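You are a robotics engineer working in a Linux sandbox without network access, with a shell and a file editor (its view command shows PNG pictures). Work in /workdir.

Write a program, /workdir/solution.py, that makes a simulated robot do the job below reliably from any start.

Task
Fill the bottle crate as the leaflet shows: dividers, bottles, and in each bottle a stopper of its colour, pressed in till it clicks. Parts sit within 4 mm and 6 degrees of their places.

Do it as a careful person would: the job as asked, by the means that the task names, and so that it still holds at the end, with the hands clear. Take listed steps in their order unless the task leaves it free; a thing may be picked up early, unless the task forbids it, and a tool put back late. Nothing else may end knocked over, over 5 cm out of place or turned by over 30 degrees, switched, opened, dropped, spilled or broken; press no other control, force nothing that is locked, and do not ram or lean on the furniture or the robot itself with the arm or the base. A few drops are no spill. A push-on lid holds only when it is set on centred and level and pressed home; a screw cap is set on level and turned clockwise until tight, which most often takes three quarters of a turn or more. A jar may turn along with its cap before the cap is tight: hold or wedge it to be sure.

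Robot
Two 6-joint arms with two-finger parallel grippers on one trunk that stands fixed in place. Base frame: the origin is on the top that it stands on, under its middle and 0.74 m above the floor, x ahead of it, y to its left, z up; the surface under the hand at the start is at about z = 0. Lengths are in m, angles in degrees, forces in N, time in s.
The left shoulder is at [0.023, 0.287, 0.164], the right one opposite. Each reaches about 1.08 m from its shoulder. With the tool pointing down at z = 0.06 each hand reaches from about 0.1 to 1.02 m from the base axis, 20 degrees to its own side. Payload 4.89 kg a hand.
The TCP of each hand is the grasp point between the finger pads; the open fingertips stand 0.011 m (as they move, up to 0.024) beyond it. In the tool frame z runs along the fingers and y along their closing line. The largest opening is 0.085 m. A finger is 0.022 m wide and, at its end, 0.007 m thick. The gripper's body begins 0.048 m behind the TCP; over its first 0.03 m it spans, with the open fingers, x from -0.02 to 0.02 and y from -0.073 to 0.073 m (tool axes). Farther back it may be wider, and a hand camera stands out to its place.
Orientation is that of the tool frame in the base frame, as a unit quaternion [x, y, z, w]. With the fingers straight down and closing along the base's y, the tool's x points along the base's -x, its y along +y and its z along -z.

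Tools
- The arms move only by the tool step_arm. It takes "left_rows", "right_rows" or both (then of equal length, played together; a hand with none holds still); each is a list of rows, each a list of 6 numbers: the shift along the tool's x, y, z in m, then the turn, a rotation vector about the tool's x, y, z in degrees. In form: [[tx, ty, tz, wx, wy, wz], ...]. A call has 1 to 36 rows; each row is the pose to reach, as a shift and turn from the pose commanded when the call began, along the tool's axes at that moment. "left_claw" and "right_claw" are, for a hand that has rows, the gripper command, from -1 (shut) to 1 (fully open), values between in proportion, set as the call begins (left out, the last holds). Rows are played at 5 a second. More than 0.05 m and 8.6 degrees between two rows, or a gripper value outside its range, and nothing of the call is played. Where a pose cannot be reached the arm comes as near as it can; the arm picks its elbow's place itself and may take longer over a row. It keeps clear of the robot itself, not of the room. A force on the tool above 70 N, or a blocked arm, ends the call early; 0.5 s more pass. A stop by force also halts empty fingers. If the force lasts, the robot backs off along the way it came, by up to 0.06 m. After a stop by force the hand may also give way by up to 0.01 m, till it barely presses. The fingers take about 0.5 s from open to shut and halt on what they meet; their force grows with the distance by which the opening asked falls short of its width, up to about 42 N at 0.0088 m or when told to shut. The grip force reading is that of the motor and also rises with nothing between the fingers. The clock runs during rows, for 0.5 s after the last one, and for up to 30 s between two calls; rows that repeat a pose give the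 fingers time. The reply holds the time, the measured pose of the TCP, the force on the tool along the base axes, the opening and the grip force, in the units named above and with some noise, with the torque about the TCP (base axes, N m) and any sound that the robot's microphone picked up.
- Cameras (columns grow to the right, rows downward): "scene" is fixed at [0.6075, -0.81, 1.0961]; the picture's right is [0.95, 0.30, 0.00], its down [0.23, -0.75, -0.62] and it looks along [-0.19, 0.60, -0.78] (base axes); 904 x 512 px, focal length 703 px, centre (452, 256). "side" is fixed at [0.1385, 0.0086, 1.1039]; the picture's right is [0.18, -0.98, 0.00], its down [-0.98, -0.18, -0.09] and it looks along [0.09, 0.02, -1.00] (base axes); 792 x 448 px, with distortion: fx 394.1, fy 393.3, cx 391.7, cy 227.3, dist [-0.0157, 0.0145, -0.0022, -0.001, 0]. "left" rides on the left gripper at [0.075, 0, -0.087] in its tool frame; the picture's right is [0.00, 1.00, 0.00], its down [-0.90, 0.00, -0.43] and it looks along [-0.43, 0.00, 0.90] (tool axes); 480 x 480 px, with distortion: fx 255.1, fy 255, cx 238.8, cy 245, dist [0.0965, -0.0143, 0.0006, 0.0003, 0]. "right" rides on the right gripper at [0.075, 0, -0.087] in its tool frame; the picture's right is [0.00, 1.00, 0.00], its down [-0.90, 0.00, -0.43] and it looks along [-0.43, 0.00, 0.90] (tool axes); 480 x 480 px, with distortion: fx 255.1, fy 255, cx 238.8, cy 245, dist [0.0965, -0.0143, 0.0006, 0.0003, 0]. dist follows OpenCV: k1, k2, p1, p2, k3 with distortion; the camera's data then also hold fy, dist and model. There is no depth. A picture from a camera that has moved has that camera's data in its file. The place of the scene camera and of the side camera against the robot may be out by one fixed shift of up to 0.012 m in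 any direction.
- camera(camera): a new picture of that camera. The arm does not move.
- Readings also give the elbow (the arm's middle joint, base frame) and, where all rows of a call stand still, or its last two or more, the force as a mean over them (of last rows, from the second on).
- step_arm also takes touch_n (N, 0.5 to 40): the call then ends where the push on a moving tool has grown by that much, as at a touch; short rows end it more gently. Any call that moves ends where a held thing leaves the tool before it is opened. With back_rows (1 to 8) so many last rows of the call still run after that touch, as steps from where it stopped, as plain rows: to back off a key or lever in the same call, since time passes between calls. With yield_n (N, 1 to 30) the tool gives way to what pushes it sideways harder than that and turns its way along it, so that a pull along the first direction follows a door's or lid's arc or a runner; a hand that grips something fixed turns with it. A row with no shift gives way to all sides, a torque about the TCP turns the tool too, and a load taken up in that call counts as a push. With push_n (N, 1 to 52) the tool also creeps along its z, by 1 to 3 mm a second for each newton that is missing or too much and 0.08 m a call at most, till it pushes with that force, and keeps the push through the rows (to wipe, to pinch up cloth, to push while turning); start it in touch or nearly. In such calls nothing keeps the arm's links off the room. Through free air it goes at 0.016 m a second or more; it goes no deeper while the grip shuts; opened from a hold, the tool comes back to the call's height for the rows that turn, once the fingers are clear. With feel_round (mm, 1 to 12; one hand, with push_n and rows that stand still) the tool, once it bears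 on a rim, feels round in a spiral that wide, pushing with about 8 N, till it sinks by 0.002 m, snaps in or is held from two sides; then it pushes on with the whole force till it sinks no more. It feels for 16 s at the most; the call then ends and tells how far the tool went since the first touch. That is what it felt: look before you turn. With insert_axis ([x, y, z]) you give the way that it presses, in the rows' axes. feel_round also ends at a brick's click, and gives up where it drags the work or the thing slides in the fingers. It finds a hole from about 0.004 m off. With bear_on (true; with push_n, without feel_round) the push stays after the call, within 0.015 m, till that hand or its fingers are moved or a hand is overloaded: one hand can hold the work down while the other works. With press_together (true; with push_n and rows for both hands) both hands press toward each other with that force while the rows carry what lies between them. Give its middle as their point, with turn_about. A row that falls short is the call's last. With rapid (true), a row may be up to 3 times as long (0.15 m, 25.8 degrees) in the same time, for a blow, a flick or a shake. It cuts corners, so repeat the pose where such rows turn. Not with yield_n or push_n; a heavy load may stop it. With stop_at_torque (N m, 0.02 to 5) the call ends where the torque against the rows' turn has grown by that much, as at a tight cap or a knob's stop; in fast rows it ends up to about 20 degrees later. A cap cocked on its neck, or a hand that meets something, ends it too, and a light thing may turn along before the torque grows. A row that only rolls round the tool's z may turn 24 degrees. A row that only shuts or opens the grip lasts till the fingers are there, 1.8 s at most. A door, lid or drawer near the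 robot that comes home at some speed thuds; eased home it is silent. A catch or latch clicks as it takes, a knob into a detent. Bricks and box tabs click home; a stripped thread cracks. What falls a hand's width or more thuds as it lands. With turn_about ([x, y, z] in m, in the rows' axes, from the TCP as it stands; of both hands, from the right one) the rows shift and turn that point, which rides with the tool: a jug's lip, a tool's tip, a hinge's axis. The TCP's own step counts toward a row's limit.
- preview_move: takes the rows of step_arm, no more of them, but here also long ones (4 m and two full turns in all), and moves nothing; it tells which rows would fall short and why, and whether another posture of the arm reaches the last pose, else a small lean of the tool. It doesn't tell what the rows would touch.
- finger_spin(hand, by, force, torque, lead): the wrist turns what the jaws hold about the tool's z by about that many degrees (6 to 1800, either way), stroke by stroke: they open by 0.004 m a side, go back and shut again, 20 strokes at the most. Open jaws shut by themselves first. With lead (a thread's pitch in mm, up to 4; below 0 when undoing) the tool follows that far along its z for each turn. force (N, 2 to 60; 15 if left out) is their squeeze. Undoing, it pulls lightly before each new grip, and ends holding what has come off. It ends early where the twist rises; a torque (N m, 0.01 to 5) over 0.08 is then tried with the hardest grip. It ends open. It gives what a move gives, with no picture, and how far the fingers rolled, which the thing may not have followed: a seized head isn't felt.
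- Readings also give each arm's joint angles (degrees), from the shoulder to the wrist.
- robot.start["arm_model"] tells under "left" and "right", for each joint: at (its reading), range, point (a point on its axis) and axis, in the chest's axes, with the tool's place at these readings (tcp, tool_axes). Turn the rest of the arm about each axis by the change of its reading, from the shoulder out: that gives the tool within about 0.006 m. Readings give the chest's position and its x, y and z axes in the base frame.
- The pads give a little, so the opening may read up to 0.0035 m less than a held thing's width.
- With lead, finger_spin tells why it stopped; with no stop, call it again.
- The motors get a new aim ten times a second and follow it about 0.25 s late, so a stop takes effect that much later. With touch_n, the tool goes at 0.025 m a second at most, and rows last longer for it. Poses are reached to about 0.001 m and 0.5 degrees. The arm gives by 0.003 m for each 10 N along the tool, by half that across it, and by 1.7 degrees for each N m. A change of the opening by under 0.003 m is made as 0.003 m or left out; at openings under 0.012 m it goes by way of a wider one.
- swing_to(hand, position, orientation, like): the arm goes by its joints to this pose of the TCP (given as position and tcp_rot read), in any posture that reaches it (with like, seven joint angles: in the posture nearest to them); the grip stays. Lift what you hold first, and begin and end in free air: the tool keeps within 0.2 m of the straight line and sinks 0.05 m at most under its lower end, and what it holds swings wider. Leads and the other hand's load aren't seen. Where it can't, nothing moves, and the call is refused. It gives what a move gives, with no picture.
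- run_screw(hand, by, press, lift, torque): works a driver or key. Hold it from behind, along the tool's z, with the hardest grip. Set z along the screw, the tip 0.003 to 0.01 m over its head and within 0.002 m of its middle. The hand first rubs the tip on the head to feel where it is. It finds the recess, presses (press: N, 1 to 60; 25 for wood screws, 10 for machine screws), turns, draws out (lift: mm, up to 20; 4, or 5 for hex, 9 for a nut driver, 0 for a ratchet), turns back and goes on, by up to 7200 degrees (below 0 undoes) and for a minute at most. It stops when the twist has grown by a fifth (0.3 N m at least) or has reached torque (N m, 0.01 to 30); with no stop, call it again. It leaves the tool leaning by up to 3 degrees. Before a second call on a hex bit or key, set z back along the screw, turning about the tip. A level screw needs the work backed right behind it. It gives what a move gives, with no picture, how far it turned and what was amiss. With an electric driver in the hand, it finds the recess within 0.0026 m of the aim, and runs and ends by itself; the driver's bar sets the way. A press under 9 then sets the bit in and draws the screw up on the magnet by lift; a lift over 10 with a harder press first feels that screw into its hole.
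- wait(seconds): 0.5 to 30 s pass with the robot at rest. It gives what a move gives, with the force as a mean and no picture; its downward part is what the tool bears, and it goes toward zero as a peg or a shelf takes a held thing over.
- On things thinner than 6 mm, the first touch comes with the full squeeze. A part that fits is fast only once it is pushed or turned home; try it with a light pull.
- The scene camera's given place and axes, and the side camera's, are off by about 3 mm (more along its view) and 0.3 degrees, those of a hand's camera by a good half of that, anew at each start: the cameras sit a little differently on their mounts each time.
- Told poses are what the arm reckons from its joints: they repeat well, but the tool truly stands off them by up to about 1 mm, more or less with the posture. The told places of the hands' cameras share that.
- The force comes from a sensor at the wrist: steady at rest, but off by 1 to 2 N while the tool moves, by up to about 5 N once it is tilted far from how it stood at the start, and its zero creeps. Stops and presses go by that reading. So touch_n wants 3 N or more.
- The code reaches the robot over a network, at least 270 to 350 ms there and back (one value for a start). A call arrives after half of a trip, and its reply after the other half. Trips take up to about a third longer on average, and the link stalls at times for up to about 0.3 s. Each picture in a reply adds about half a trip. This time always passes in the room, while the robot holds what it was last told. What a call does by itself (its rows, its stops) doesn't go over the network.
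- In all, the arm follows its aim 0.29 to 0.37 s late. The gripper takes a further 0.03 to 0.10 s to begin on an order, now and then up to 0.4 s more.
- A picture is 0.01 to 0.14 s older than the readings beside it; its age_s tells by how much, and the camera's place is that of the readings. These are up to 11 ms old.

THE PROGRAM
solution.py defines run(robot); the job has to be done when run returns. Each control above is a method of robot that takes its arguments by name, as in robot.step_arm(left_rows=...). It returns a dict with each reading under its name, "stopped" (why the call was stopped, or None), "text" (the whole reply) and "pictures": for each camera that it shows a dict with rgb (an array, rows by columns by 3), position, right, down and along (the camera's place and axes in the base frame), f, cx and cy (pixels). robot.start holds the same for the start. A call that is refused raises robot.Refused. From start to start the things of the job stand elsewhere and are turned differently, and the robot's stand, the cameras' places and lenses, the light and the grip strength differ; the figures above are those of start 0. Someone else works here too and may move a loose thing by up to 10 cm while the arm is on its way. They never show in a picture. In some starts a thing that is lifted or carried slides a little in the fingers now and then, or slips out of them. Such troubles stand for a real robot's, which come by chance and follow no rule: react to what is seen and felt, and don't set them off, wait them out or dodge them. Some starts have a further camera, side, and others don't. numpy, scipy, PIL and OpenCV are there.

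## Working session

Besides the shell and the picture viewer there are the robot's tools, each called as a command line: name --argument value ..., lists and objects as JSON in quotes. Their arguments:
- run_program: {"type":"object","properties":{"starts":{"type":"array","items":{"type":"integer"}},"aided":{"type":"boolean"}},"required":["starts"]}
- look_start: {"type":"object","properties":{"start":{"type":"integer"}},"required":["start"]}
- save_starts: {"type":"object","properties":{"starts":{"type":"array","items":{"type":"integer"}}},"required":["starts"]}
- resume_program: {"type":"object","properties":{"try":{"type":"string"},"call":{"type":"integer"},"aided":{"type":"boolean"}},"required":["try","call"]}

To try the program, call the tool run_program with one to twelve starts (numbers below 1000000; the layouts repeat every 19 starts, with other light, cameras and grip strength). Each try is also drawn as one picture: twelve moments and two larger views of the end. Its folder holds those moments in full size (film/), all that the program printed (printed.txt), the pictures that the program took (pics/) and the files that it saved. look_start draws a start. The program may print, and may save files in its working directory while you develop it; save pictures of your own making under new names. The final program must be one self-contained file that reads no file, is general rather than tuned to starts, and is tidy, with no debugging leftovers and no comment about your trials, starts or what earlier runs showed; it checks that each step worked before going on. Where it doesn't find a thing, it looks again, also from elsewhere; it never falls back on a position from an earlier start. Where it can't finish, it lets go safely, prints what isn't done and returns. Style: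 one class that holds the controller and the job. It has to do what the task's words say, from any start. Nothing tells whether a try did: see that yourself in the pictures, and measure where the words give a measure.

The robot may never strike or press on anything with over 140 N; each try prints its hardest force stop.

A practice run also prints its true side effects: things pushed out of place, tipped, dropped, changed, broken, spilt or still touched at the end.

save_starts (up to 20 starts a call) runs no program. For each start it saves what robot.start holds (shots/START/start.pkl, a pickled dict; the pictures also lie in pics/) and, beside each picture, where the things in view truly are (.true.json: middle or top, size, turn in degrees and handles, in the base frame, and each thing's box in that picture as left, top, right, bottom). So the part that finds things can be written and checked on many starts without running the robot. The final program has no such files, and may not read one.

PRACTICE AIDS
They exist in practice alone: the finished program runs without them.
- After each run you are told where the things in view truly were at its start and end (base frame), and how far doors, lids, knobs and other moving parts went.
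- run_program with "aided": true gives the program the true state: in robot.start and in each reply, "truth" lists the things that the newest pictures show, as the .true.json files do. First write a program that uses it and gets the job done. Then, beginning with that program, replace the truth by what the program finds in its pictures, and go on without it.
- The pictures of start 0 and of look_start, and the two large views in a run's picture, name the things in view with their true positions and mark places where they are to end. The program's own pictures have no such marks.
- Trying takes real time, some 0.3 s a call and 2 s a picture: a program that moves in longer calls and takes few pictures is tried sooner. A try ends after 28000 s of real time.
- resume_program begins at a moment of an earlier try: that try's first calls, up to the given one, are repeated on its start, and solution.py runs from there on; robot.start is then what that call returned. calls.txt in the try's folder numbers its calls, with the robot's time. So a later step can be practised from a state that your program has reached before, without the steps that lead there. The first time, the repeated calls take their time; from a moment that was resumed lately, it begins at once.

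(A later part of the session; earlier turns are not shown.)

```bash
cd /workdir && for s in 64 59 76 77; do ./story runs/043_start$s "" 900; done; cat runs/043_start76/printed.txt | tail -5; grep -v -E 'picture|askew|new |gone ' runs/043_start76/log.txt | cut -c1-190 | tail -32
```

```text
divider None:  Prd0 ins DROP[0.47,-0.383,0.1] !divider slipped. Pld0 ins => True
divider None:  Prd5 ins DROP[0.432,-0.26,0.1] !divider slipped. Prd3 put Pld46 ins => True
END t 293.7 cpu 40
divider None:  Pld0 ins DROP[0.531,-0.147,0.073] !divider slipped. Pld18 ins => True
divider None:  Pld45 ins DROP[0.533,-0.091,0.275] !divider slipped. Pld42 !divider does not show. Prd10 ins => True
END t 332.9 cpu 61
divider None:  Pld0 ins DROP[0.524,-0.139,0.2] !divider slipped. Prd0 ins => True
divider None:  Prb0 put DROP[0.57,-0.216,0.108] !bottle slipped. Prb15 put !no divider can be reached. Prd3 Prb3 put Prd5 ins !divider stopped 62 mm above. ins !divider stopped 62 mm above. ins !divider stopped 62 mm above. put Pld0 ins !divider stopped 62 mm above. ins !divider stopped 62 mm above. ins !divider stopped 62 mm above. put Pld20 ins ins !divider stopped 27 mm above. ins => True
END t 856.7 cpu 146
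divider None:  Pld0 !divider does not show. Pld0 ins DROP[0.518,-0.168,0.073] !divider slipped. Prd0 ins => True
divider None:  Prd10 ins DROP[0.522,-0.159,0.055] !divider slipped. Pld14 ins => True
END t 280.1 cpu 35
  measure_load divider [0.8, 0.87, 0.96, 0.98] change [0.7, 0.2, -18.6, 0.0, 0.2, -0.0] err [-0.1, 0.1, -6.5] tilt 0.3/0 dyaw 0.1
  insert
    #376 t798.0 l n4 {} [0.3549, -0.0543, 0.1853] e [-0.3, -0.4, -2.0, -0.2, 0.2, -0.1] F [-0.4, -1.4, 0.0] T [0.18, -0.05, -0.06] w 0.006 
  measure crate#12 True share 0.95 moved [-0.2, -0.3, 0.0] err [0.2, -0.4, 0.0] tilt 0.0/0 dyaw -0.5
  measure_load divider [0.98, 0.96, 0.96, 0.75] change [1.5, 0.0, -0.0, 0.0, -0.0, -0.0] err [-1.1, -0.2, -6.1] tilt 0.3/0 dyaw -0.4
    #378 t800.8 l n3 {} [0.3368, -0.0396, 0.1683] e [0.4, -0.2, -2.2, -0.4, 0.4, -0.2] F [-0.1, -1.1, -0.1] T [0.14, -0.03, -0.03] w 0.006 
    #379 t809.0 l n36 {'touch_n': 4} [0.3427, -0.0389, 0.1466] e [0.3, 0.2, -2.4, -0.3, 0.3, -0.1] F [-0.7, -1.0, 0.3] T [0.12, -0.11, -0.05] w 0.006 
    #380 t810.4 l n2 {'touch_n': 4} [0.3423, -0.0389, 0.1451] e [0.8, 0.2, -2.4, -0.3, 0.3, -0.1] F [-1.7, -1.1, 1.8] T [0.12, -0.2, -0.04] w 0.006 
    #381 t813.8 l n17 {'touch_n': 20} [0.343, -0.0395, 0.1183] e [6.8, -0.4, -20.7, -0.2, 0.8, -0.1] F [-0.4, -1.4, -2.8] T [0.14, 0.12, -0.04] w 0.006 stopped in row 13 (left) TOUCH's line,
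Trying again: the divider stopped 27 mm above its seat.
    #382 t815.6 l n4 {} [0.3421, -0.0393, 0.1853] e [1.5, 0.2, -1.3, -0.1, -0.8, -0.0] F [-0.7, -1.0, -0.5] T [0.13, -0.07, -0.05] w 0.006 
  insert
    #384 t822.6 l n28 {} [0.3619, -0.0268, 0.2167] e [-0.4, 0.2, -2.6, -0.2, 0.9, 0.0] F [0.3, 0.4, -1.7] T [-0.06, -0.08, 0.01] w 0.006 
    #385 t825.0 l n7 {} [0.3636, -0.0242, 0.1834] e [-0.1, -0.3, 0.1, -0.3, -0.1, -0.1] F [0.0, 0.6, -1.3] T [-0.09, -0.08, 0.0] w 0.006 
  measure crate#12 True share 0.93 moved [4.3, 1.9, 0.0] err [1.4, 2.5, 0.0] tilt 0.0/0 dyaw -0.3
  measure_load divider [0.94, 0.95, 0.93, 0.86] change [-1.5, -0.6, -0.1, -0.0, 0.0, -0.0] err [2.6, 1.4, -8.8] tilt 0.3/4 dyaw -0.4
    #387 t827.9 l n4 {} [0.3877, -0.037, 0.1654] e [-0.5, 0.1, 0.5, -0.3, -0.3, 0.0] F [0.3, 0.4, -0.9] T [-0.05, 0.02, -0.01] w 0.006 
    #388 t836.1 l n36 {'touch_n': 4} [0.3821, -0.037, 0.1457] e [-0.1, 0.2, -1.5, -0.5, -0.0, 0.1] F [0.3, -1.3, 2.4] T [-0.21, -0.23, -0.08] w 0.006 
    #389 t837.5 l n2 {'touch_n': 4} [0.382, -0.0368, 0.1427] e [-0.6, -0.0, -0.3, -0.5, -0.3, 0.1] F [0.5, -1.5, -0.5] T [-0.29, -0.01, -0.08] w 0.006 
    #390 t841.6 l n16 {'touch_n': 20} [0.3815, -0.0374, 0.1045] e [1.6, 0.6, -7.7, -0.3, -0.3, -0.0] F [-2.6, 0.7, 17.1] T [-0.05, 0.21, 0.01] w 0.006 
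    #391 t843.3 l n18 {'touch_n': 5} [0.381, -0.0376, 0.1031] e [4.1, 0.8, -16.0, -0.2, -0.3, 0.1] F [-0.2, -0.4, -0.2] T [-0.02, -0.08, 0.04] w 0.006 stopped in row 4 (left) TOUCH's line, a
    #392 t845.1 l n3 {'left_claw': -0.48} [0.382, -0.0365, 0.1032] e [1.0, -1.1, 0.2, -0.0, 0.0, 0.0] F [-0.2, 0.1, -1.1] T [-0.05, -0.11, 0.04] w 0.0221 
    #393 t847.0 l n5 {} [0.3578, -0.0369, 0.1692] e [0.7, -0.8, -0.0, -0.0, 0.1, 0.0] F [0.5, 0.4, -1.3] T [-0.04, -0.01, 0.02] w 0.0221 
  measure divider#1068 True share 0.78 moved [3.1, 1.0, 0.0] err [12.9, 1.5, -36.0] tilt 0.0/27 dyaw -0.0
RESULT divider None [0.031, 0.0] True
    #395 t849.8 l n3 {'left_claw': -0.15} [0.3578, -0.037, 0.169] e [0.7, -0.7, 0.1, 0.1, 0.0, 0.0] F [0.5, 0.5, -1.6] T [-0.07, -0.03, 0.01] w 0.036 
    #396 t850.9 l n1 {} [0.3577, -0.0366, 0.1833] e [0.4, -1.1, 0.4, 0.1, 0.0, 0.0] F [0.3, 0.9, -1.5] T [-0.11, -0.06, -0.03] w 0.036 
    #398 t853.7 l n7 {} [0.3127, -0.0212, 0.3816] e [0.6, -0.4, -0.4, -0.1, 0.1, -0.1] F [0.0, -0.2, -0.5] T [0.04, 0.0, 0.01] w 0.036 
    #399 t855.5 l n3 {'left_claw': 0.18} [0.3126, -0.0213, 0.3815] e [0.5, -0.3, -0.3, 0.1, 0.0, -0.1] F [0.2, -0.3, -0.8] T [0.05, 0.02, 0.02] w 0.0499 
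    #400 t856.7 l n1 {} [0.3126, -0.0213, 0.3815] e [0.5, -0.3, -0.3, 0.1, 0.0, -0.1] F [0.1, -0.2, -1.1] T [0.04, 0.0, 0.01] w 0.0499 
The crate is filled.
END t 856.7 cpu 146
```

View /workdir/runs/043_start76/film.png

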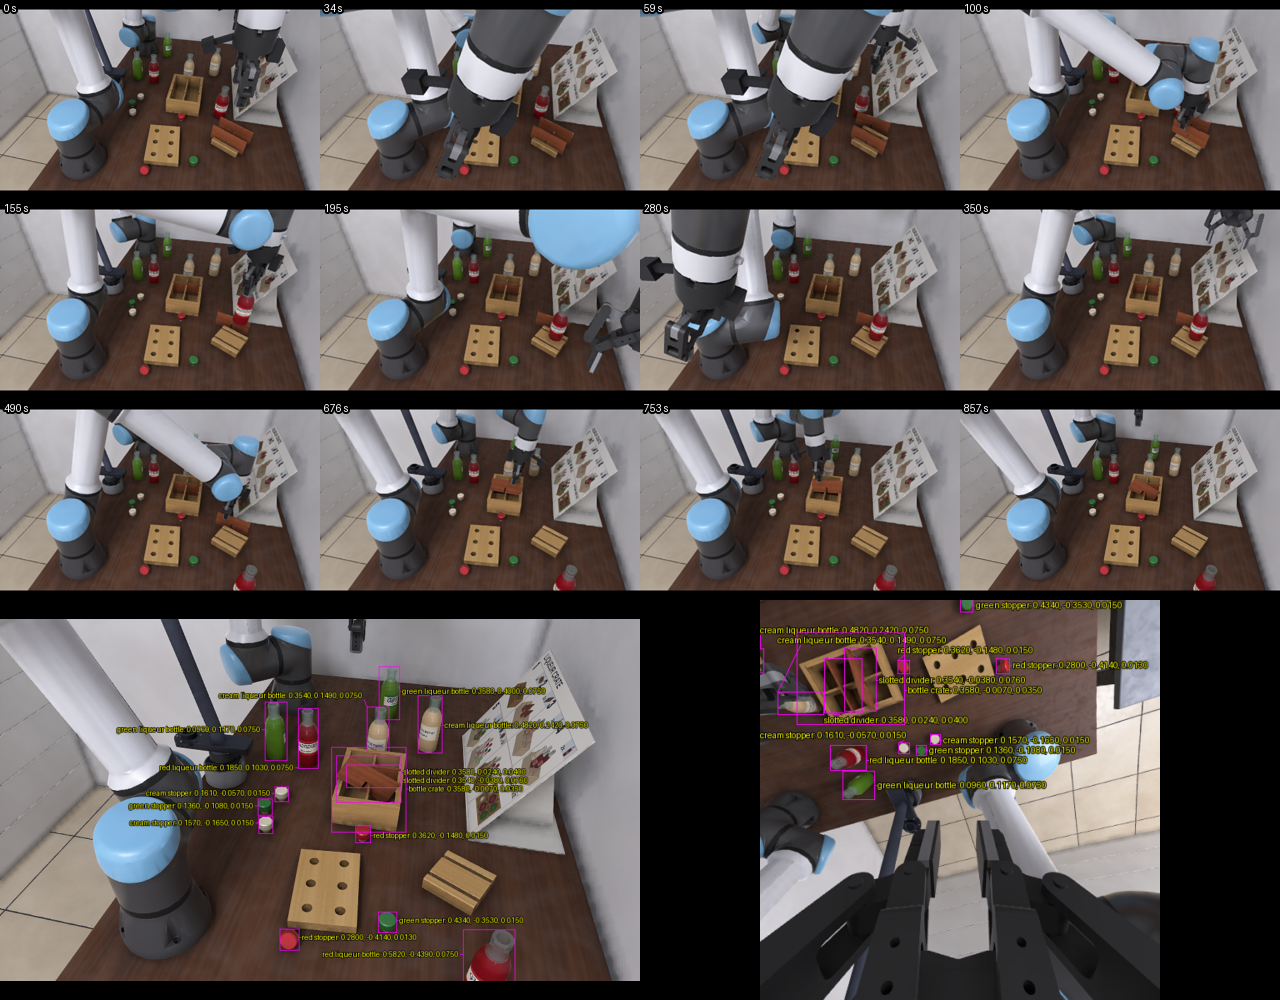

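```bash
cd /workdir && awk '/^STEP divider None \[0.031/{f=1} f' runs/043_start76/log.txt | grep -v -E 'askew|new |gone ' | awk '/pick right divider/{c++} c>=2' | cut -c1-185 | sed 's/stopped in row/ST/; s/TOUCH.*//; s/ T \[[^]]*\]//' | head -120
```

```text
  pick right divider [0.559, -0.155] lean 5 cost 0.76
    #220 picture 54 right
  measure divider#1068 True share 0.81 moved [-0.7, 4.6, 9.1] err [-1.0, 1.0, 12.0] tilt 0.0/0 dyaw -0.4
    #221 t487.3 r n2 {} [0.5389, -0.1438, 0.1273] e [0.4, 0.2, -0.3, -0.1, 0.1, -0.1] F [1.3, -0.5, 0.2] w 0.0221 
    #222 t490.3 r n10 {'touch_n': 5} [0.5392, -0.1444, 0.0783] e [0.4, -0.1, -0.3, -0.1, 0.1, -0.1] F [1.3, -0.1, 0.7] w 0.0221 
    #223 t492.1 r n3 {'right_claw': -1.0} [0.5392, -0.1445, 0.0785] e [0.3, -0.2, -0.5, -0.1, 0.1, -0.1] F [1.2, 0.0, 1.1] w 0.006 
    #224 t493.7 r n3 {} [0.5389, -0.1448, 0.0983] e [0.5, -0.5, -0.3, -0.1, 0.1, -0.1] F [1.4, -0.1, -0.5] w 0.006 
  insert
    #226 t498.0 r n15 {} [0.3458, -0.0564, 0.1664] e [0.8, -0.4, -0.4, 0.0, 0.2, -0.2] F [1.6, -0.5, -0.2] w 0.006 
    #227 picture 55 right
  measure crate#12 True share 0.90 moved [-1.6, 0.4, 0.0] err [-0.9, -0.6, 0.0] tilt 0.0/0 dyaw 0.0
  measure_load divider [0.83, 0.86, 0.87, 0.87] change [0.8, 0.3, -1.4, 0.3, 0.8, 0.2] err [-2.5, -0.1, 11.0] tilt 0.7/0 dyaw 0.3
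    #228 t500.7 r n3 {} [0.33, -0.041, 0.1495] e [0.0, -0.5, -0.0, -0.2, -0.0, -0.2] F [1.2, -0.2, 0.2] w 0.006 
    #229 t504.6 r n36 {'touch_n': 4} [0.3292, -0.0405, 0.1391] e [5.0, -0.4, -10.7, -0.1, -6.6, -0.1] F [0.5, -0.5, 3.2] w 0.006 ST 15 (right) 
    #230 t505.7 r n1 {} [0.3301, -0.0393, 0.1453] e [0.2, -0.6, 2.2, 0.3, 0.8, -0.1] F [0.4, -1.3, -0.7] w 0.006 
    #231 t507.9 r n36 {'touch_n': 4} [0.33, -0.039, 0.1409] e [4.4, -0.2, -14.2, 0.2, -5.5, -0.1] F [1.0, -0.9, 0.1] w 0.006 ST 7 (right) 
    #232 t509.1 r n1 {} [0.3302, -0.0414, 0.1475] e [-0.1, -0.1, 0.0, -0.4, 0.2, -0.1] F [1.0, -0.2, 0.0] w 0.006 
    #233 t512.4 r n36 {'touch_n': 4} [0.3302, -0.0411, 0.1398] e [4.1, 0.3, -13.1, -0.4, -6.0, -0.1] F [0.9, 0.0, 0.9] w 0.006 ST 12 (right) 
    #234 t513.5 r n1 {} [0.3321, -0.0407, 0.1476] e [-0.0, -0.7, -0.1, 0.2, 0.3, -0.1] F [1.4, -0.5, -0.1] w 0.006 
    #235 t516.7 r n36 {'touch_n': 4} [0.3318, -0.0397, 0.1399] e [4.5, 0.4, -13.2, 0.2, -6.2, -0.0] F [1.5, -0.9, 0.9] w 0.006 ST 12 (right) 
    #236 t517.9 r n1 {} [0.3281, -0.0408, 0.1474] e [0.0, -0.8, 0.1, -0.0, 0.4, 0.0] F [1.4, -0.3, -0.5] w 0.006 
    #237 t521.1 r n36 {'touch_n': 4} [0.3288, -0.0404, 0.1402] e [3.5, -0.3, -13.5, -0.1, -5.8, -0.0] F [0.9, -0.1, 1.3] w 0.006 ST 12 (right) 
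    #238 t522.2 r n1 {} [0.3301, -0.038, 0.1471] e [0.0, -0.4, 0.4, -0.0, 0.3, 0.0] F [0.8, -0.6, -0.3] w 0.006 
    #239 t525.0 r n35 {'touch_n': 4} [0.3303, -0.0378, 0.1403] e [4.0, -0.1, -13.6, -0.1, -5.8, 0.1] F [1.3, -0.5, 1.1] w 0.006 ST 10 (right) 
    #240 t526.2 r n1 {} [0.3298, -0.042, 0.1476] e [0.3, 0.4, -0.1, 0.1, 0.2, 0.0] F [1.1, -0.2, -0.2] w 0.006 
    #241 t529.4 r n36 {'touch_n': 4} [0.3298, -0.0413, 0.14] e [4.5, 1.2, -13.3, 0.1, -5.9, -0.0] F [1.9, -0.1, 1.5] w 0.006 ST 12 (right) 
Trying again: the divider stopped 62 mm above its seat.
    #242 t530.8 r n2 {} [0.3297, -0.0424, 0.1661] e [0.1, -1.1, -0.1, -0.1, -0.1, 0.0] F [1.3, -0.1, 0.1] w 0.006 
  insert
    #244 t536.7 r n23 {} [0.3656, -0.0275, 0.1676] e [-0.2, 0.8, 0.0, 0.0, 0.3, 0.2] F [1.8, 0.0, 0.4] w 0.006 
    #245 t538.3 r n3 {} [0.3693, -0.0267, 0.1677] e [-0.1, 1.1, -0.1, 0.2, 0.3, 0.2] F [0.8, -0.3, 0.0] w 0.006 
    #246 picture 56 right
  measure crate#12 True share 0.92 moved [2.3, 1.7, 0.0] err [1.4, 1.1, 0.0] tilt 0.0/0 dyaw -0.1
  measure_load divider [0.83, 0.84, 0.84, 0.85] change [-1.0, -0.3, -0.9, 0.0, 0.5, -0.1] err [3.1, 0.6, 10.2] tilt 0.5/1 dyaw -0.2
    #247 t540.9 r n3 {} [0.3884, -0.0394, 0.1507] e [-0.5, 0.7, -0.1, -0.1, 0.2, 0.2] F [0.9, -0.4, 0.2] w 0.006 
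    #248 t544.8 r n36 {'touch_n': 4} [0.3905, -0.0388, 0.1392] e [5.6, 0.9, -10.5, -0.2, -6.1, 0.0] F [2.7, -0.3, 2.8] w 0.006 ST 15 (right) 
    #249 t546.0 r n1 {} [0.3881, -0.0394, 0.1472] e [-1.1, 0.2, 1.5, -0.2, 0.2, 0.1] F [0.7, -0.2, -0.1] w 0.006 
    #250 t549.0 r n35 {'touch_n': 4} [0.389, -0.0392, 0.1403] e [4.2, 0.0, -12.5, -0.2, -6.1, 0.1] F [1.4, -0.5, 1.5] w 0.006 ST 11 (right) 
    #251 t550.2 r n1 {} [0.3894, -0.0369, 0.1485] e [0.1, 0.3, 0.1, 0.3, 0.3, -0.4] F [1.4, -0.4, -0.5] w 0.006 
    #252 t551.8 r n34 {'touch_n': 4} [0.3893, -0.0377, 0.1474] e [4.6, 1.2, -19.5, 0.3, -5.7, -0.4] F [1.4, -1.3, -0.6] w 0.006 ST 4 (right) 
    #253 t553.1 r n1 {} [0.3875, -0.0368, 0.1494] e [0.1, -1.1, -0.8, 0.2, 0.0, 0.2] F [1.5, -0.5, -0.4] w 0.006 
    #254 t556.6 r n35 {'touch_n': 4} [0.3879, -0.0375, 0.1398] e [5.1, -0.4, -11.9, 0.2, -6.5, 0.1] F [2.0, -0.6, 2.9] w 0.006 ST 13 (right) 
    #255 t557.8 r n1 {} [0.3905, -0.0377, 0.1468] e [-0.6, -0.2, 1.8, -0.0, 0.6, 0.0] F [1.1, -0.3, -0.7] w 0.006 
    #256 t561.2 r n35 {'touch_n': 4} [0.391, -0.0378, 0.1369] e [4.1, -0.1, -9.1, -0.2, -5.6, -0.1] F [0.8, -0.3, -0.1] w 0.006 ST 13 (right) 
    #257 t562.4 r n1 {} [0.3892, -0.0401, 0.1474] e [0.0, -0.2, 1.2, -0.0, 0.4, -0.1] F [1.5, 1.4, -0.8] w 0.006 
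    #258 t565.6 r n35 {'touch_n': 4} [0.39, -0.0396, 0.1397] e [5.2, -0.7, -11.8, -0.2, -6.0, -0.1] F [1.4, -0.2, 0.2] w 0.006 ST 12 (right) 
    #259 t566.8 r n1 {} [0.3888, -0.036, 0.1485] e [-0.5, 0.5, 0.1, -0.3, 0.2, 0.1] F [1.8, -2.1, 0.1] w 0.006 
    #260 t568.6 r n35 {'touch_n': 4} [0.3882, -0.0361, 0.1474] e [3.5, 0.7, -19.6, -0.4, -5.7, 0.1] F [2.4, -2.0, -0.8] w 0.006 ST 5 (right) 
Trying again: the divider stopped 62 mm above its seat.
    #261 t570.0 r n2 {} [0.3881, -0.0358, 0.1677] e [-0.1, -0.3, -0.1, 0.5, -0.1, -0.1] F [1.5, -0.8, -0.7] w 0.006 
  insert
    #263 t572.1 r n4 {} [0.3721, -0.0232, 0.1694] e [0.1, -0.4, -0.6, 0.6, -0.2, 0.1] F [1.5, -0.1, -0.3] w 0.006 
    #264 picture 57 right
  measure crate#12 True share 0.90 moved [0.4, 1.2, 0.0] err [1.8, 0.3, 0.0] tilt 0.0/0 dyaw 0.4
  measure_load divider [0.81, 0.83, 0.83, 0.84] change [-0.1, 0.1, -0.7, 0.1, -0.1, -0.0] err [3.8, 0.2, 9.0] tilt 0.9/1 dyaw -0.2
    #265 t574.8 r n3 {} [0.39, -0.0371, 0.1522] e [0.2, -0.1, -1.0, 0.4, 0.0, 0.3] F [1.2, 0.2, -0.2] w 0.006 
    #266 t579.3 r n36 {'touch_n': 4} [0.3916, -0.0374, 0.1393] e [6.5, 0.2, -9.9, 0.3, -6.0, 0.2] F [0.8, -1.1, 1.0] w 0.006 ST 18 (right) 
    #267 t580.5 r n1 {} [0.3895, -0.0387, 0.1484] e [0.0, 0.1, 0.8, 0.4, 0.5, -0.3] F [1.9, -0.4, 0.0] w 0.006 
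    #268 t583.9 r n35 {'touch_n': 4} [0.3912, -0.0384, 0.1385] e [6.1, -0.1, -10.0, 0.4, -5.6, -0.3] F [2.4, -0.1, 0.3] w 0.006 ST 13 (right) 
    #269 t585.1 r n1 {} [0.3884, -0.0363, 0.1482] e [-1.0, 0.3, 1.1, -0.2, 0.2, 0.3] F [1.3, 0.0, -0.9] w 0.006 
    #270 t586.7 r n35 {'touch_n': 4} [0.3892, -0.0359, 0.1476] e [4.3, 0.0, -19.1, -0.3, -5.8, 0.3] F [1.6, -0.9, -0.8] w 0.006 ST 4 (right) 
    #271 t587.8 r n1 {} [0.3873, -0.037, 0.1495] e [-0.2, -0.3, -0.3, 0.1, 0.0, -0.3] F [1.7, 0.2, 0.3] w 0.006 
    #272 t591.2 r n35 {'touch_n': 4} [0.3875, -0.0373, 0.14] e [4.5, 0.0, -11.5, 0.1, -6.1, -0.4] F [1.6, 0.0, 0.5] w 0.006 ST 12 (right) 
    #273 t592.4 r n1 {} [0.3907, -0.0373, 0.1497] e [-0.9, 0.0, -0.4, 0.2, 0.0, 0.3] F [1.3, -0.1, -1.2] w 0.006 
    #274 t597.1 r n35 {'touch_n': 4} [0.3925, -0.0368, 0.1386] e [5.4, -0.4, -10.1, -0.1, -5.3, 0.0] F [0.6, -0.9, 0.6] w 0.006 ST 19 (right) 
    #275 t598.3 r n1 {} [0.3902, -0.0398, 0.1483] e [0.7, 0.1, 0.8, 0.1, 0.6, -0.0] F [1.6, 1.8, -0.2] w 0.006 
    #276 t601.4 r n35 {'touch_n': 4} [0.3908, -0.0392, 0.1404] e [5.8, -0.4, -11.9, -0.1, -5.6, 0.0] F [1.4, -0.1, 1.7] w 0.006 ST 12 (right) 
    #277 t602.6 r n1 {} [0.3885, -0.0351, 0.1493] e [-1.0, 0.2, -0.0, -0.1, 0.4, 0.1] F [1.3, -0.3, -0.8] w 0.006 
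    #278 t605.8 r n35 {'touch_n': 4} [0.3887, -0.036, 0.1414] e [3.7, 1.2, -12.9, -0.1, -5.7, -0.1] F [1.3, -1.0, 0.8] w 0.006 ST 12 (right) 
Trying again: the divider stopped 62 mm above its seat.
    #279 t607.1 r n2 {} [0.3894, -0.036, 0.169] e [0.7, 0.0, -0.3, 0.5, -0.1, -0.0] F [1.0, 0.2, -1.0] w 0.006 
  put_down
    #281 t611.3 r n14 {} [0.5797, -0.1412, 0.1205] e [0.6, -0.2, 0.9, 0.3, -0.2, -0.2] F [0.9, -0.2, 0.3] w 0.006 
    #282 picture 58 right
  measure_load divider [0.59, 0.57, 0.62, 0.65] change [0.1, -0.1, -0.3, 0.0, 0.1, 0.1] err [3.6, -0.9, 8.7] tilt 0.6/0 dyaw -0.1
    #283 t613.6 r n2 {} [0.5855, -0.1591, 0.1058] e [0.0, -0.0, 1.0, 0.3, -0.3, 0.2] F [1.3, 0.2, -0.2] w 0.006 
    #284 t617.7 r n16 {'touch_n': 4} [0.5856, -0.1588, 0.0788] e [0.1, -0.3, -3.0, 0.3, -0.3, 0.2] F [1.3, 0.1, 0.8] w 0.006 ST 16 (right) 
    #285 t619.5 r n3 {'right_claw': -0.71} [0.5856, -0.1588, 0.0788] e [0.0, 0.0, -0.0, 0.0, 0.0, -0.0] F [1.0, -0.1, 0.4] w 0.0127 
    #286 t621.2 r n3 {'right_claw': -0.48} [0.5856, -0.1588, 0.0788] e [0.0, 0.0, -0.0, -0.1, 0.0, -0.0] F [1.3, 0.3, 0.7] w 0.0221 
    #287 t623.2 r n5 {} [0.585, -0.1579, 0.149] e [0.3, -0.6, -0.2, 0.0, 0.0, -0.0] F [1.5, 0.1, -0.5] w 0.0221 
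    #288 picture 59 right
  measure divider#1068 True share 0.79 moved [2.1, 0.8, 0.0] err [4.0, -0.2, 12.0] tilt 0.0/0 dyaw 0.3
    #291 t629.2 r n13 {} [0.3573, -0.2001, 0.5455] e [-0.8, -1.2, -0.1, 0.1, 0.2, -0.0] F [1.8, -0.2, -0.2] w 0.0221 
    #293 t634.7 l n21 {'left_claw': -0.48} [0.5886, -0.1593, 0.148] e [-0.1, 0.1, -0.0, 0.3, -0.1, -0.0] F [0.0, 0.1, 0.3] w 0.0221 
  pick left divider [0.565, -0.151] lean 0 cost 0.76
    #294 picture 60 left
  measure divider#1068 True share 0.85 moved [-0.4, 1.9, 0.0] err [3.7, 1.7, 12.0] tilt 0.0/0 dyaw 0.2
    #295 t637.0 l n2 {} [0.5882, -0.1571, 0.1269] e [-0.2, -0.2, 0.1, 0.2, -0.0, 0.3] F [-0.1, -0.7, 0.1] w 0.0221 
    #296 t640.0 l n10 {'touch_n': 5} [0.5885, -0.158, 0.0782] e [0.2, 0.4, -0.2, 0.2, -0.0, 0.3] F [-0.6, -0.1, -0.2] w 0.0221 
    #297 t641.8 l n3 {'left_claw': -1.0} [0.5884, -0.158, 0.0782] e [0.1, 0.4, -0.2, 0.2, -0.0, 0.3] F [-0.1, 0.0, 0.0] w 0.006 
    #298 t643.3 l n3 {} [0.5884, -0.158, 0.0979] e [0.1, 0.4, 0.1, 0.2, -0.0, 0.3] F [-0.3, -0.2, -1.0] w 0.006 
  insert
    #300 t647.9 l n16 {} [0.374, -0.0218, 0.1658] e [0.1, -0.8, 0.2, 0.2, 0.1, 0.0] F [-0.1, -0.9, -0.4] w 0.006 
    #301 picture 61 left
  measure crate#12 True share 0.93 moved [0.3, 0.9, 0.0] err [1.1, 2.2, 0.0] tilt 0.0/0 dyaw -0.3
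  measure_load divider [0.78, 0.88, 0.92, 0.83] change [0.9, -0.1, -6.6, -0.0, -2.0, 0.0] err [2.0, 1.7, 8.3] tilt 2.1/4 dyaw 0.3
    #302 t650.7 l n3 {} [0.3936, -0.0354, 0.1529] e [0.4, -0.9, 0.3, 0.3, 0.1, 0.4] F [-0.9, -0.6, -0.1] w 0.006 
    #303 t653.0 l n36 {'touch_n': 4} [0.3934, -0.0366, 0.1487] e [4.3, -0.6, -17.3, 0.0, -5.8, 0.5] F [-0.4, -1.4, 0.4] w 0.006 ST 8 (left) 
    #304 t654.2 l n1 {} [0.3928, -0.0386, 0.1516] e [-0.2, 0.1, -0.4, -0.1, 0.2, -0.0] F [-0.2, -0.4, 0.1] w 0.006 
    #305 t657.8 l n35 {'touch_n': 4} [0.3928, -0.0378, 0.1421] e [3.9, -0.7, -11.5, 0.0, -6.1, 0.1] F [0.2, -0.7, 2.7] w 0.006 ST 14 (left) 
    #306 t659.0 l n1 {} [0.3926, -0.0362, 0.1491] e [-0.1, 0.3, 2.1, 0.1, 0.3, -0.5] F [-0.3, -1.0, -0.7] w 0.006 
    #307 t660.9 l n35 {'touch_n': 4} [0.3934, -0.037, 0.1479] e [4.3, 1.1, -17.3, -0.1, -5.7, -0.5] F [0.2, -2.1, 0.4] w 0.006 ST 5 (left) 
    #308 t662.0 l n1 {} [0.3904, -0.0365, 0.1509] e [-0.5, -0.8, 0.4, 0.3, -0.2, -0.1] F [0.0, -0.5, -0.8] w 0.006 
    #309 t666.2 l n35 {'touch_n': 4} [0.3922, -0.0367, 0.141] e [5.3, -0.5, -10.5, 0.5, -6.6, -0.2] F [-1.1, -0.9, 1.3] w 0.006 ST 17 (left) 
    #310 t667.4 l n1 {} [0.3958, -0.0364, 0.1502] e [1.0, -0.8, 0.9, -0.3, 0.8, 0.5] F [-0.2, -0.2, -0.6] w 0.006 
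    #311 t670.4 l n34 {'touch_n': 4} [0.3964, -0.0364, 0.1421] e [5.5, -0.8, -11.6, -0.3, -5.3, 0.4] F [0.3, -1.0, 0.4] w 0.006 ST 11 (left) 
    #312 t671.6 l n1 {} [0.3926, -0.0399, 0.1515] e [-0.4, 0.3, -0.2, 0.0, 0.1, -0.1] F [-0.6, -0.7, -0.4] w 0.006 
    #313 t675.5 l n34 {'touch_n': 4} [0.3943, -0.0402, 0.1416] e [5.4, 0.6, -11.1, 0.1, -6.2, -0.0] F [-1.5, -0.7, 1.4] w 0.006 ST 16 (left) 
    #314 t676.7 l n1 {} [0.3931, -0.0346, 0.1498] e [0.4, -0.2, 1.4, 0.2, 0.8, -0.1] F [0.0, -0.9, -0.5] w 0.006 
    #315 t679.6 l n34 {'touch_n': 4} [0.3934, -0.0351, 0.1431] e [4.5, 0.3, -12.5, 0.2, -5.6, -0.1] F [-0.7, -0.4, 1.4] w 0.006 ST 10 (left) 
Trying again: the divider stopped 62 mm above its seat.
    #316 t681.0 l n2 {} [0.3933, -0.0348, 0.1656] e [-0.0, -0.3, 0.4, -0.0, 0.3, -0.0] F [0.1, -1.1, -0.6] w 0.006 
  insert
    #318 t687.0 l n23 {} [0.3509, -0.0502, 0.1703] e [0.2, 0.6, 0.8, -0.0, -0.4, 0.3] F [0.4, -0.6, -0.4] w 0.006 
    #319 t688.5 l n3 {} [0.3474, -0.0519, 0.1708] e [-0.4, 0.1, 0.9, 0.3, -0.2, 0.1] F [0.2, -0.1, -0.5] w 0.006 
    #320 picture 62 left
  measure crate#12 True share 0.94 moved [2.2, -2.0, 0.0] err [0.3, -0.7, 0.0] tilt 0.0/0 dyaw -0.4
  measure_load divider [0.82, 0.8, 0.89, 0.85] change [0.1, -0.4, 0.2, -0.2, -0.1, 0.4] err [-1.0, 0.7, 8.4] tilt 0.1/1 dyaw 0.0
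    #321 t691.2 l n3 {} [0.3326, -0.0395, 0.153] e [-0.2, 0.2, 0.0, 0.4, -0.3, 0.1] F [0.3, -0.7, -0.9] w 0.006 
    #322 t696.2 l n36 {'touch_n': 4} [0.3303, -0.0396, 0.1405] e [5.9, 0.3, -8.5, 0.4, -6.5, 0.1] F [-0.7, 0.6, 2.7] w 0.006 ST 21 (left) 
```

```bash
cd /workdir && grep -n 'clicked' src/*.py fake.py scene.py data.py 2>/dev/null | cut -c1-170; cat src/dev_pull_tail.py; cat sub.py; cat fk; grep -n 'def step_arm' -A45 fake.py | cut -c1-200
```

```text
src/40_survey.py:7:                               packed=False, clicked=False)
src/50_job.py:469:        load.thing.packed, load.thing.clicked = True, self.clicks > clicks
src/50_job.py:490:        stopper.clicked = self.clicks > clicks
src/50_job.py:491:        if not stopper.clicked:
src/50_job.py:527:        elif seat.kind == "stopper" and not part.clicked:
class Pull(Real):
    """drops a divider, then drags it several times and compares with the truth"""
    def run(s):
        s.tag='pull'; s.survey(); rng=np.random.default_rng(int(s.robot.start['pictures']['left']['rgb'].sum()))
        seat=s.seats()[1]
        try:
            for _ in range(3):
                s.fetch(seat); hand=next((h for h in s.HANDS if s.held[h]),None)
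                if hand: break
            L=s.held[hand]; spots=s.spots_near(L.thing,s.pose(( 0,0,0.03))@s.pose(yaw=90)@s.pose(pitch=8)@s.pose(yaw=-90)); o=s.carry(hand,spots)
            s.set_fingers(hand,0.05); s.held[hand]=None; s.move(hand,s.raised(s.aim[hand],0.1))
            try: s.lose(hand,L,'dropped')
            except RuntimeError: s.recover()
            for k in range(5):
                part=max(s.need('divider',None,lambda t:s.tilt_of(t.pose)>30),key=lambda t:s.tilt_of(t.pose))
                m=s.middle_of(part); far=rng.choice([.03,.06,.1]); turn=rng.choice([-60,-40,-20,0,20,40,60])
                def ways(part,ignore,target):
                    W=[]
                    for yaw in range(0,360,30):
                        M=s.pose(m+s.pose(yaw=yaw)[:3,0]*far,turn)@s.pose(-m)
                        sp=s.part_spheres(part); W.append((M,-20*min(s.room_at(s.apply(M@part.pose,sp[:,:3]),ignore).min(),.03)))
                    return sorted(W,key=lambda w:w[1])[:3]
                s.ways_out=ways
                o=s.go_to_best(s.pulls(part,s.target_for(seat)))
                if not part.measured: s.measure(part,s.look(o.hand))
                part.measured=True; before=part.pose.copy(); want=o.move@before; b=s.middle_of(part); s.drag(part,o)
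                T=[t for t in s.robot.truth if 'divider' in t['name'] and t['tilt']>30]
                got=s.middle_of(part); R=part.pose[:3,:3]@before[:3,:3].T
                print('PULL far',far,'turn',turn,'lean %.0f'%(180-s.tilt_of(o.track[1])),'kept',part in s.things,'miss',r3((got-s.apply(o.move,b))*1e3,0),'turned %.0f'%np.degrees(np.arctan2(R[1,0],R[0,0])),[(t['centre'],t['yaw']) for t in T])
        except Exception: print('OOPS',traceback.format_exc())
CLS=Pull
def sub(f,a,b,n=1):
    f='/workdir/src/'+f if '/' not in f else f
    s=open(f).read(); assert s.count(a)>=1,(f,a); assert n==0 or s.count(a)==n,(f,a,s.count(a)); open(f,'w').write(s.replace(a,b))
def between(f,a,b,new):
    """replaces from the start of a up to (not including) b"""
    f='/workdir/src/'+f; s=open(f).read(); i=s.index(a); j=s.index(b,i+1) if b else len(s); open(f,'w').write(s[:i]+new+s[j:])
#!/bin/bash
cd /workdir; export OMP_NUM_THREADS=1; ./mk truth; cp solution.py solution_fk.py
if [ $# = 0 ]; then set -- $(seq 0 18); fi
echo "$@" | tr ' ' '\n' | xargs -P2 -I{} sh -c 'timeout 150 python3 fake.py {} || echo {} TIMEOUT' 2>&1 | sort -n | sed -e 's/, cream bottle, .*green stopper//' | cut -c1-230
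22:    def step_arm(s,**k):
23-        h='left' if 'left_rows' in k else 'right'; rows=np.array(k[h+'_rows']); c=s.k
24-        stop='touch_n' in k and s.state[h+'_gripper_width']<.003 and h not in s.held
25-        if stop: rows=rows[:-2]
26-        P=np.array([s.cmd[h]]+[c.displaced(s.cmd[h],r) for r in rows])
27-        for a,b in zip(P,P[1:]):
28-            o=c.offset(a,b)
29-            if np.linalg.norm(o[:3])>.05 or np.linalg.norm(o[3:])>8.6: raise Refused('row too long')
30-        q=c.loose_joints(h,P); text=''
31-        if np.isnan(q).any(): raise Exception('unreachable row')
32-        if np.abs(np.diff(q,axis=0)).max()>40: print('JUMP',h,np.round(q))
33-        s.cmd[h]=P[-1]; s.t+=len(rows)*.2+1
34-        st=s.state=dict(s.state); c.state=st
35-        if h+'_claw' in k:
36-            w=(k[h+'_claw']+1)/2*.085; s.held.pop(h,None)
37-            if w<.003:
38-                for x in c.things:
39-                    pt={'bottle':.145,'stopper':.022,'divider':.048}.get(x.kind)
40-                    if pt is None: continue
41-                    l=np.linalg.solve(P[-1],x.pose@[0,0,pt,1])
42-                    if abs(l[0])<(.06 if x.kind=='divider' else .012) and abs(l[1])<.008 and -.03<l[2]<.05 and st[h+'_gripper_width']>x.size[1]*.5+.012 and 'n' not in k and len(rows)==3:
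43-                        s.held[h]=(x,np.linalg.solve(P[-1],x.pose)); w=.006 if x.kind=='divider' else .03
44-            st[h+'_gripper_width']=w
45-        if h in s.held: s.held[h][0].pose=P[-1]@s.held[h][1]
46-        if len(rows)>3 and 'touch_n' not in k and 'push_n' not in k and np.linalg.norm(rows[-1][:3])>.1:
47-            g=c.clearance(h,q[1:],load=h in s.held and NS(thing=s.held[h][0],grip=s.held[h][1]) or None).min()
48-            if g<s.mingap: s.mingap=g
49-            if g<0:
50-                L=h in s.held and NS(thing=s.held[h][0],grip=s.held[h][1]) or None; W=c.walls; c.walls=np.array([9,9]); g2=c.clearance(h,q[1:],load=L).min(); g3=c.clearance(h,q[1:],load=L,other=Non
51-                who=[x.name for x in c.things if c.clearance(h,q[1:],load=L,ignore=[x]).min()>g+1e-4]
52-                sys.modules[type(c).__module__].print('HIT',h,round(g,3),'nowalls',round(g2,3),'noother',round(g3,3),who,W,np.round(q[[0,-1]]).tolist())
53-        if k.get('push_n',0)>20: text='heard: snap'
54-        st.update({h+'_position':np.round(P[-1][:3,3],4).tolist(),h+'_tcp_rot':R.from_matrix(P[-1][:3,:3]).as_quat().tolist(),h+'_joint angles':np.insert(q[-1],2,0).tolist(),'stopped':'touch' if st
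55-        return st
56-    def preview_move(s,**k): return dict(text='ok')
57-    def camera(s,camera):
58-        c=s.k; h=camera; v=c.view_from(h,c.joints(h),s.cmd[h]); T=[]; s.t+=.6
59-        for x in c.things:
60-            if x.kind in('bottle','stopper','divider') and not any(x is y[0] for y in s.held.values()) and x.pose[2,3]<.002 and c.tilt_of(x.pose)<10: x.pose[2,3]=0
61-            if x.kind in('bottle','stopper','divider') and not any(x is y[0] for y in s.held.values()): x.pose[2,3]-=min(0,np.concatenate(c.shapes_of([x]))[:,2].min())
62-            m=c.apply(x.pose,[0,0,x.size[2]/2]); pts=np.r_[[m],c.shapes_of([x])[0] if x.kind in('leaflet','crate') else [m]]
63-            if c.sample(v.free,c.project(v,pts)[None]).max()>.5:
64-                tilt=int(round(c.tilt_of(x.pose))); T.append(dict(name=x.name,centre=m.tolist(),size=x.size,yaw=float(c.yaw_of(x.pose)),tilt=tilt,dir=np.degrees(np.arctan2(x.pose[1,2],x.pose[0,2]))
65-        return dict(pictures={h:dict(position=v.lens[:3,3],right=v.lens[:3,0],down=v.lens[:3,1],along=v.lens[:3,2],rgb=None)},truth=T)
66-def complete_truth(s):
67-    T=layout(s) or lay.truth(s); names=[t['name'] for t in T]
```

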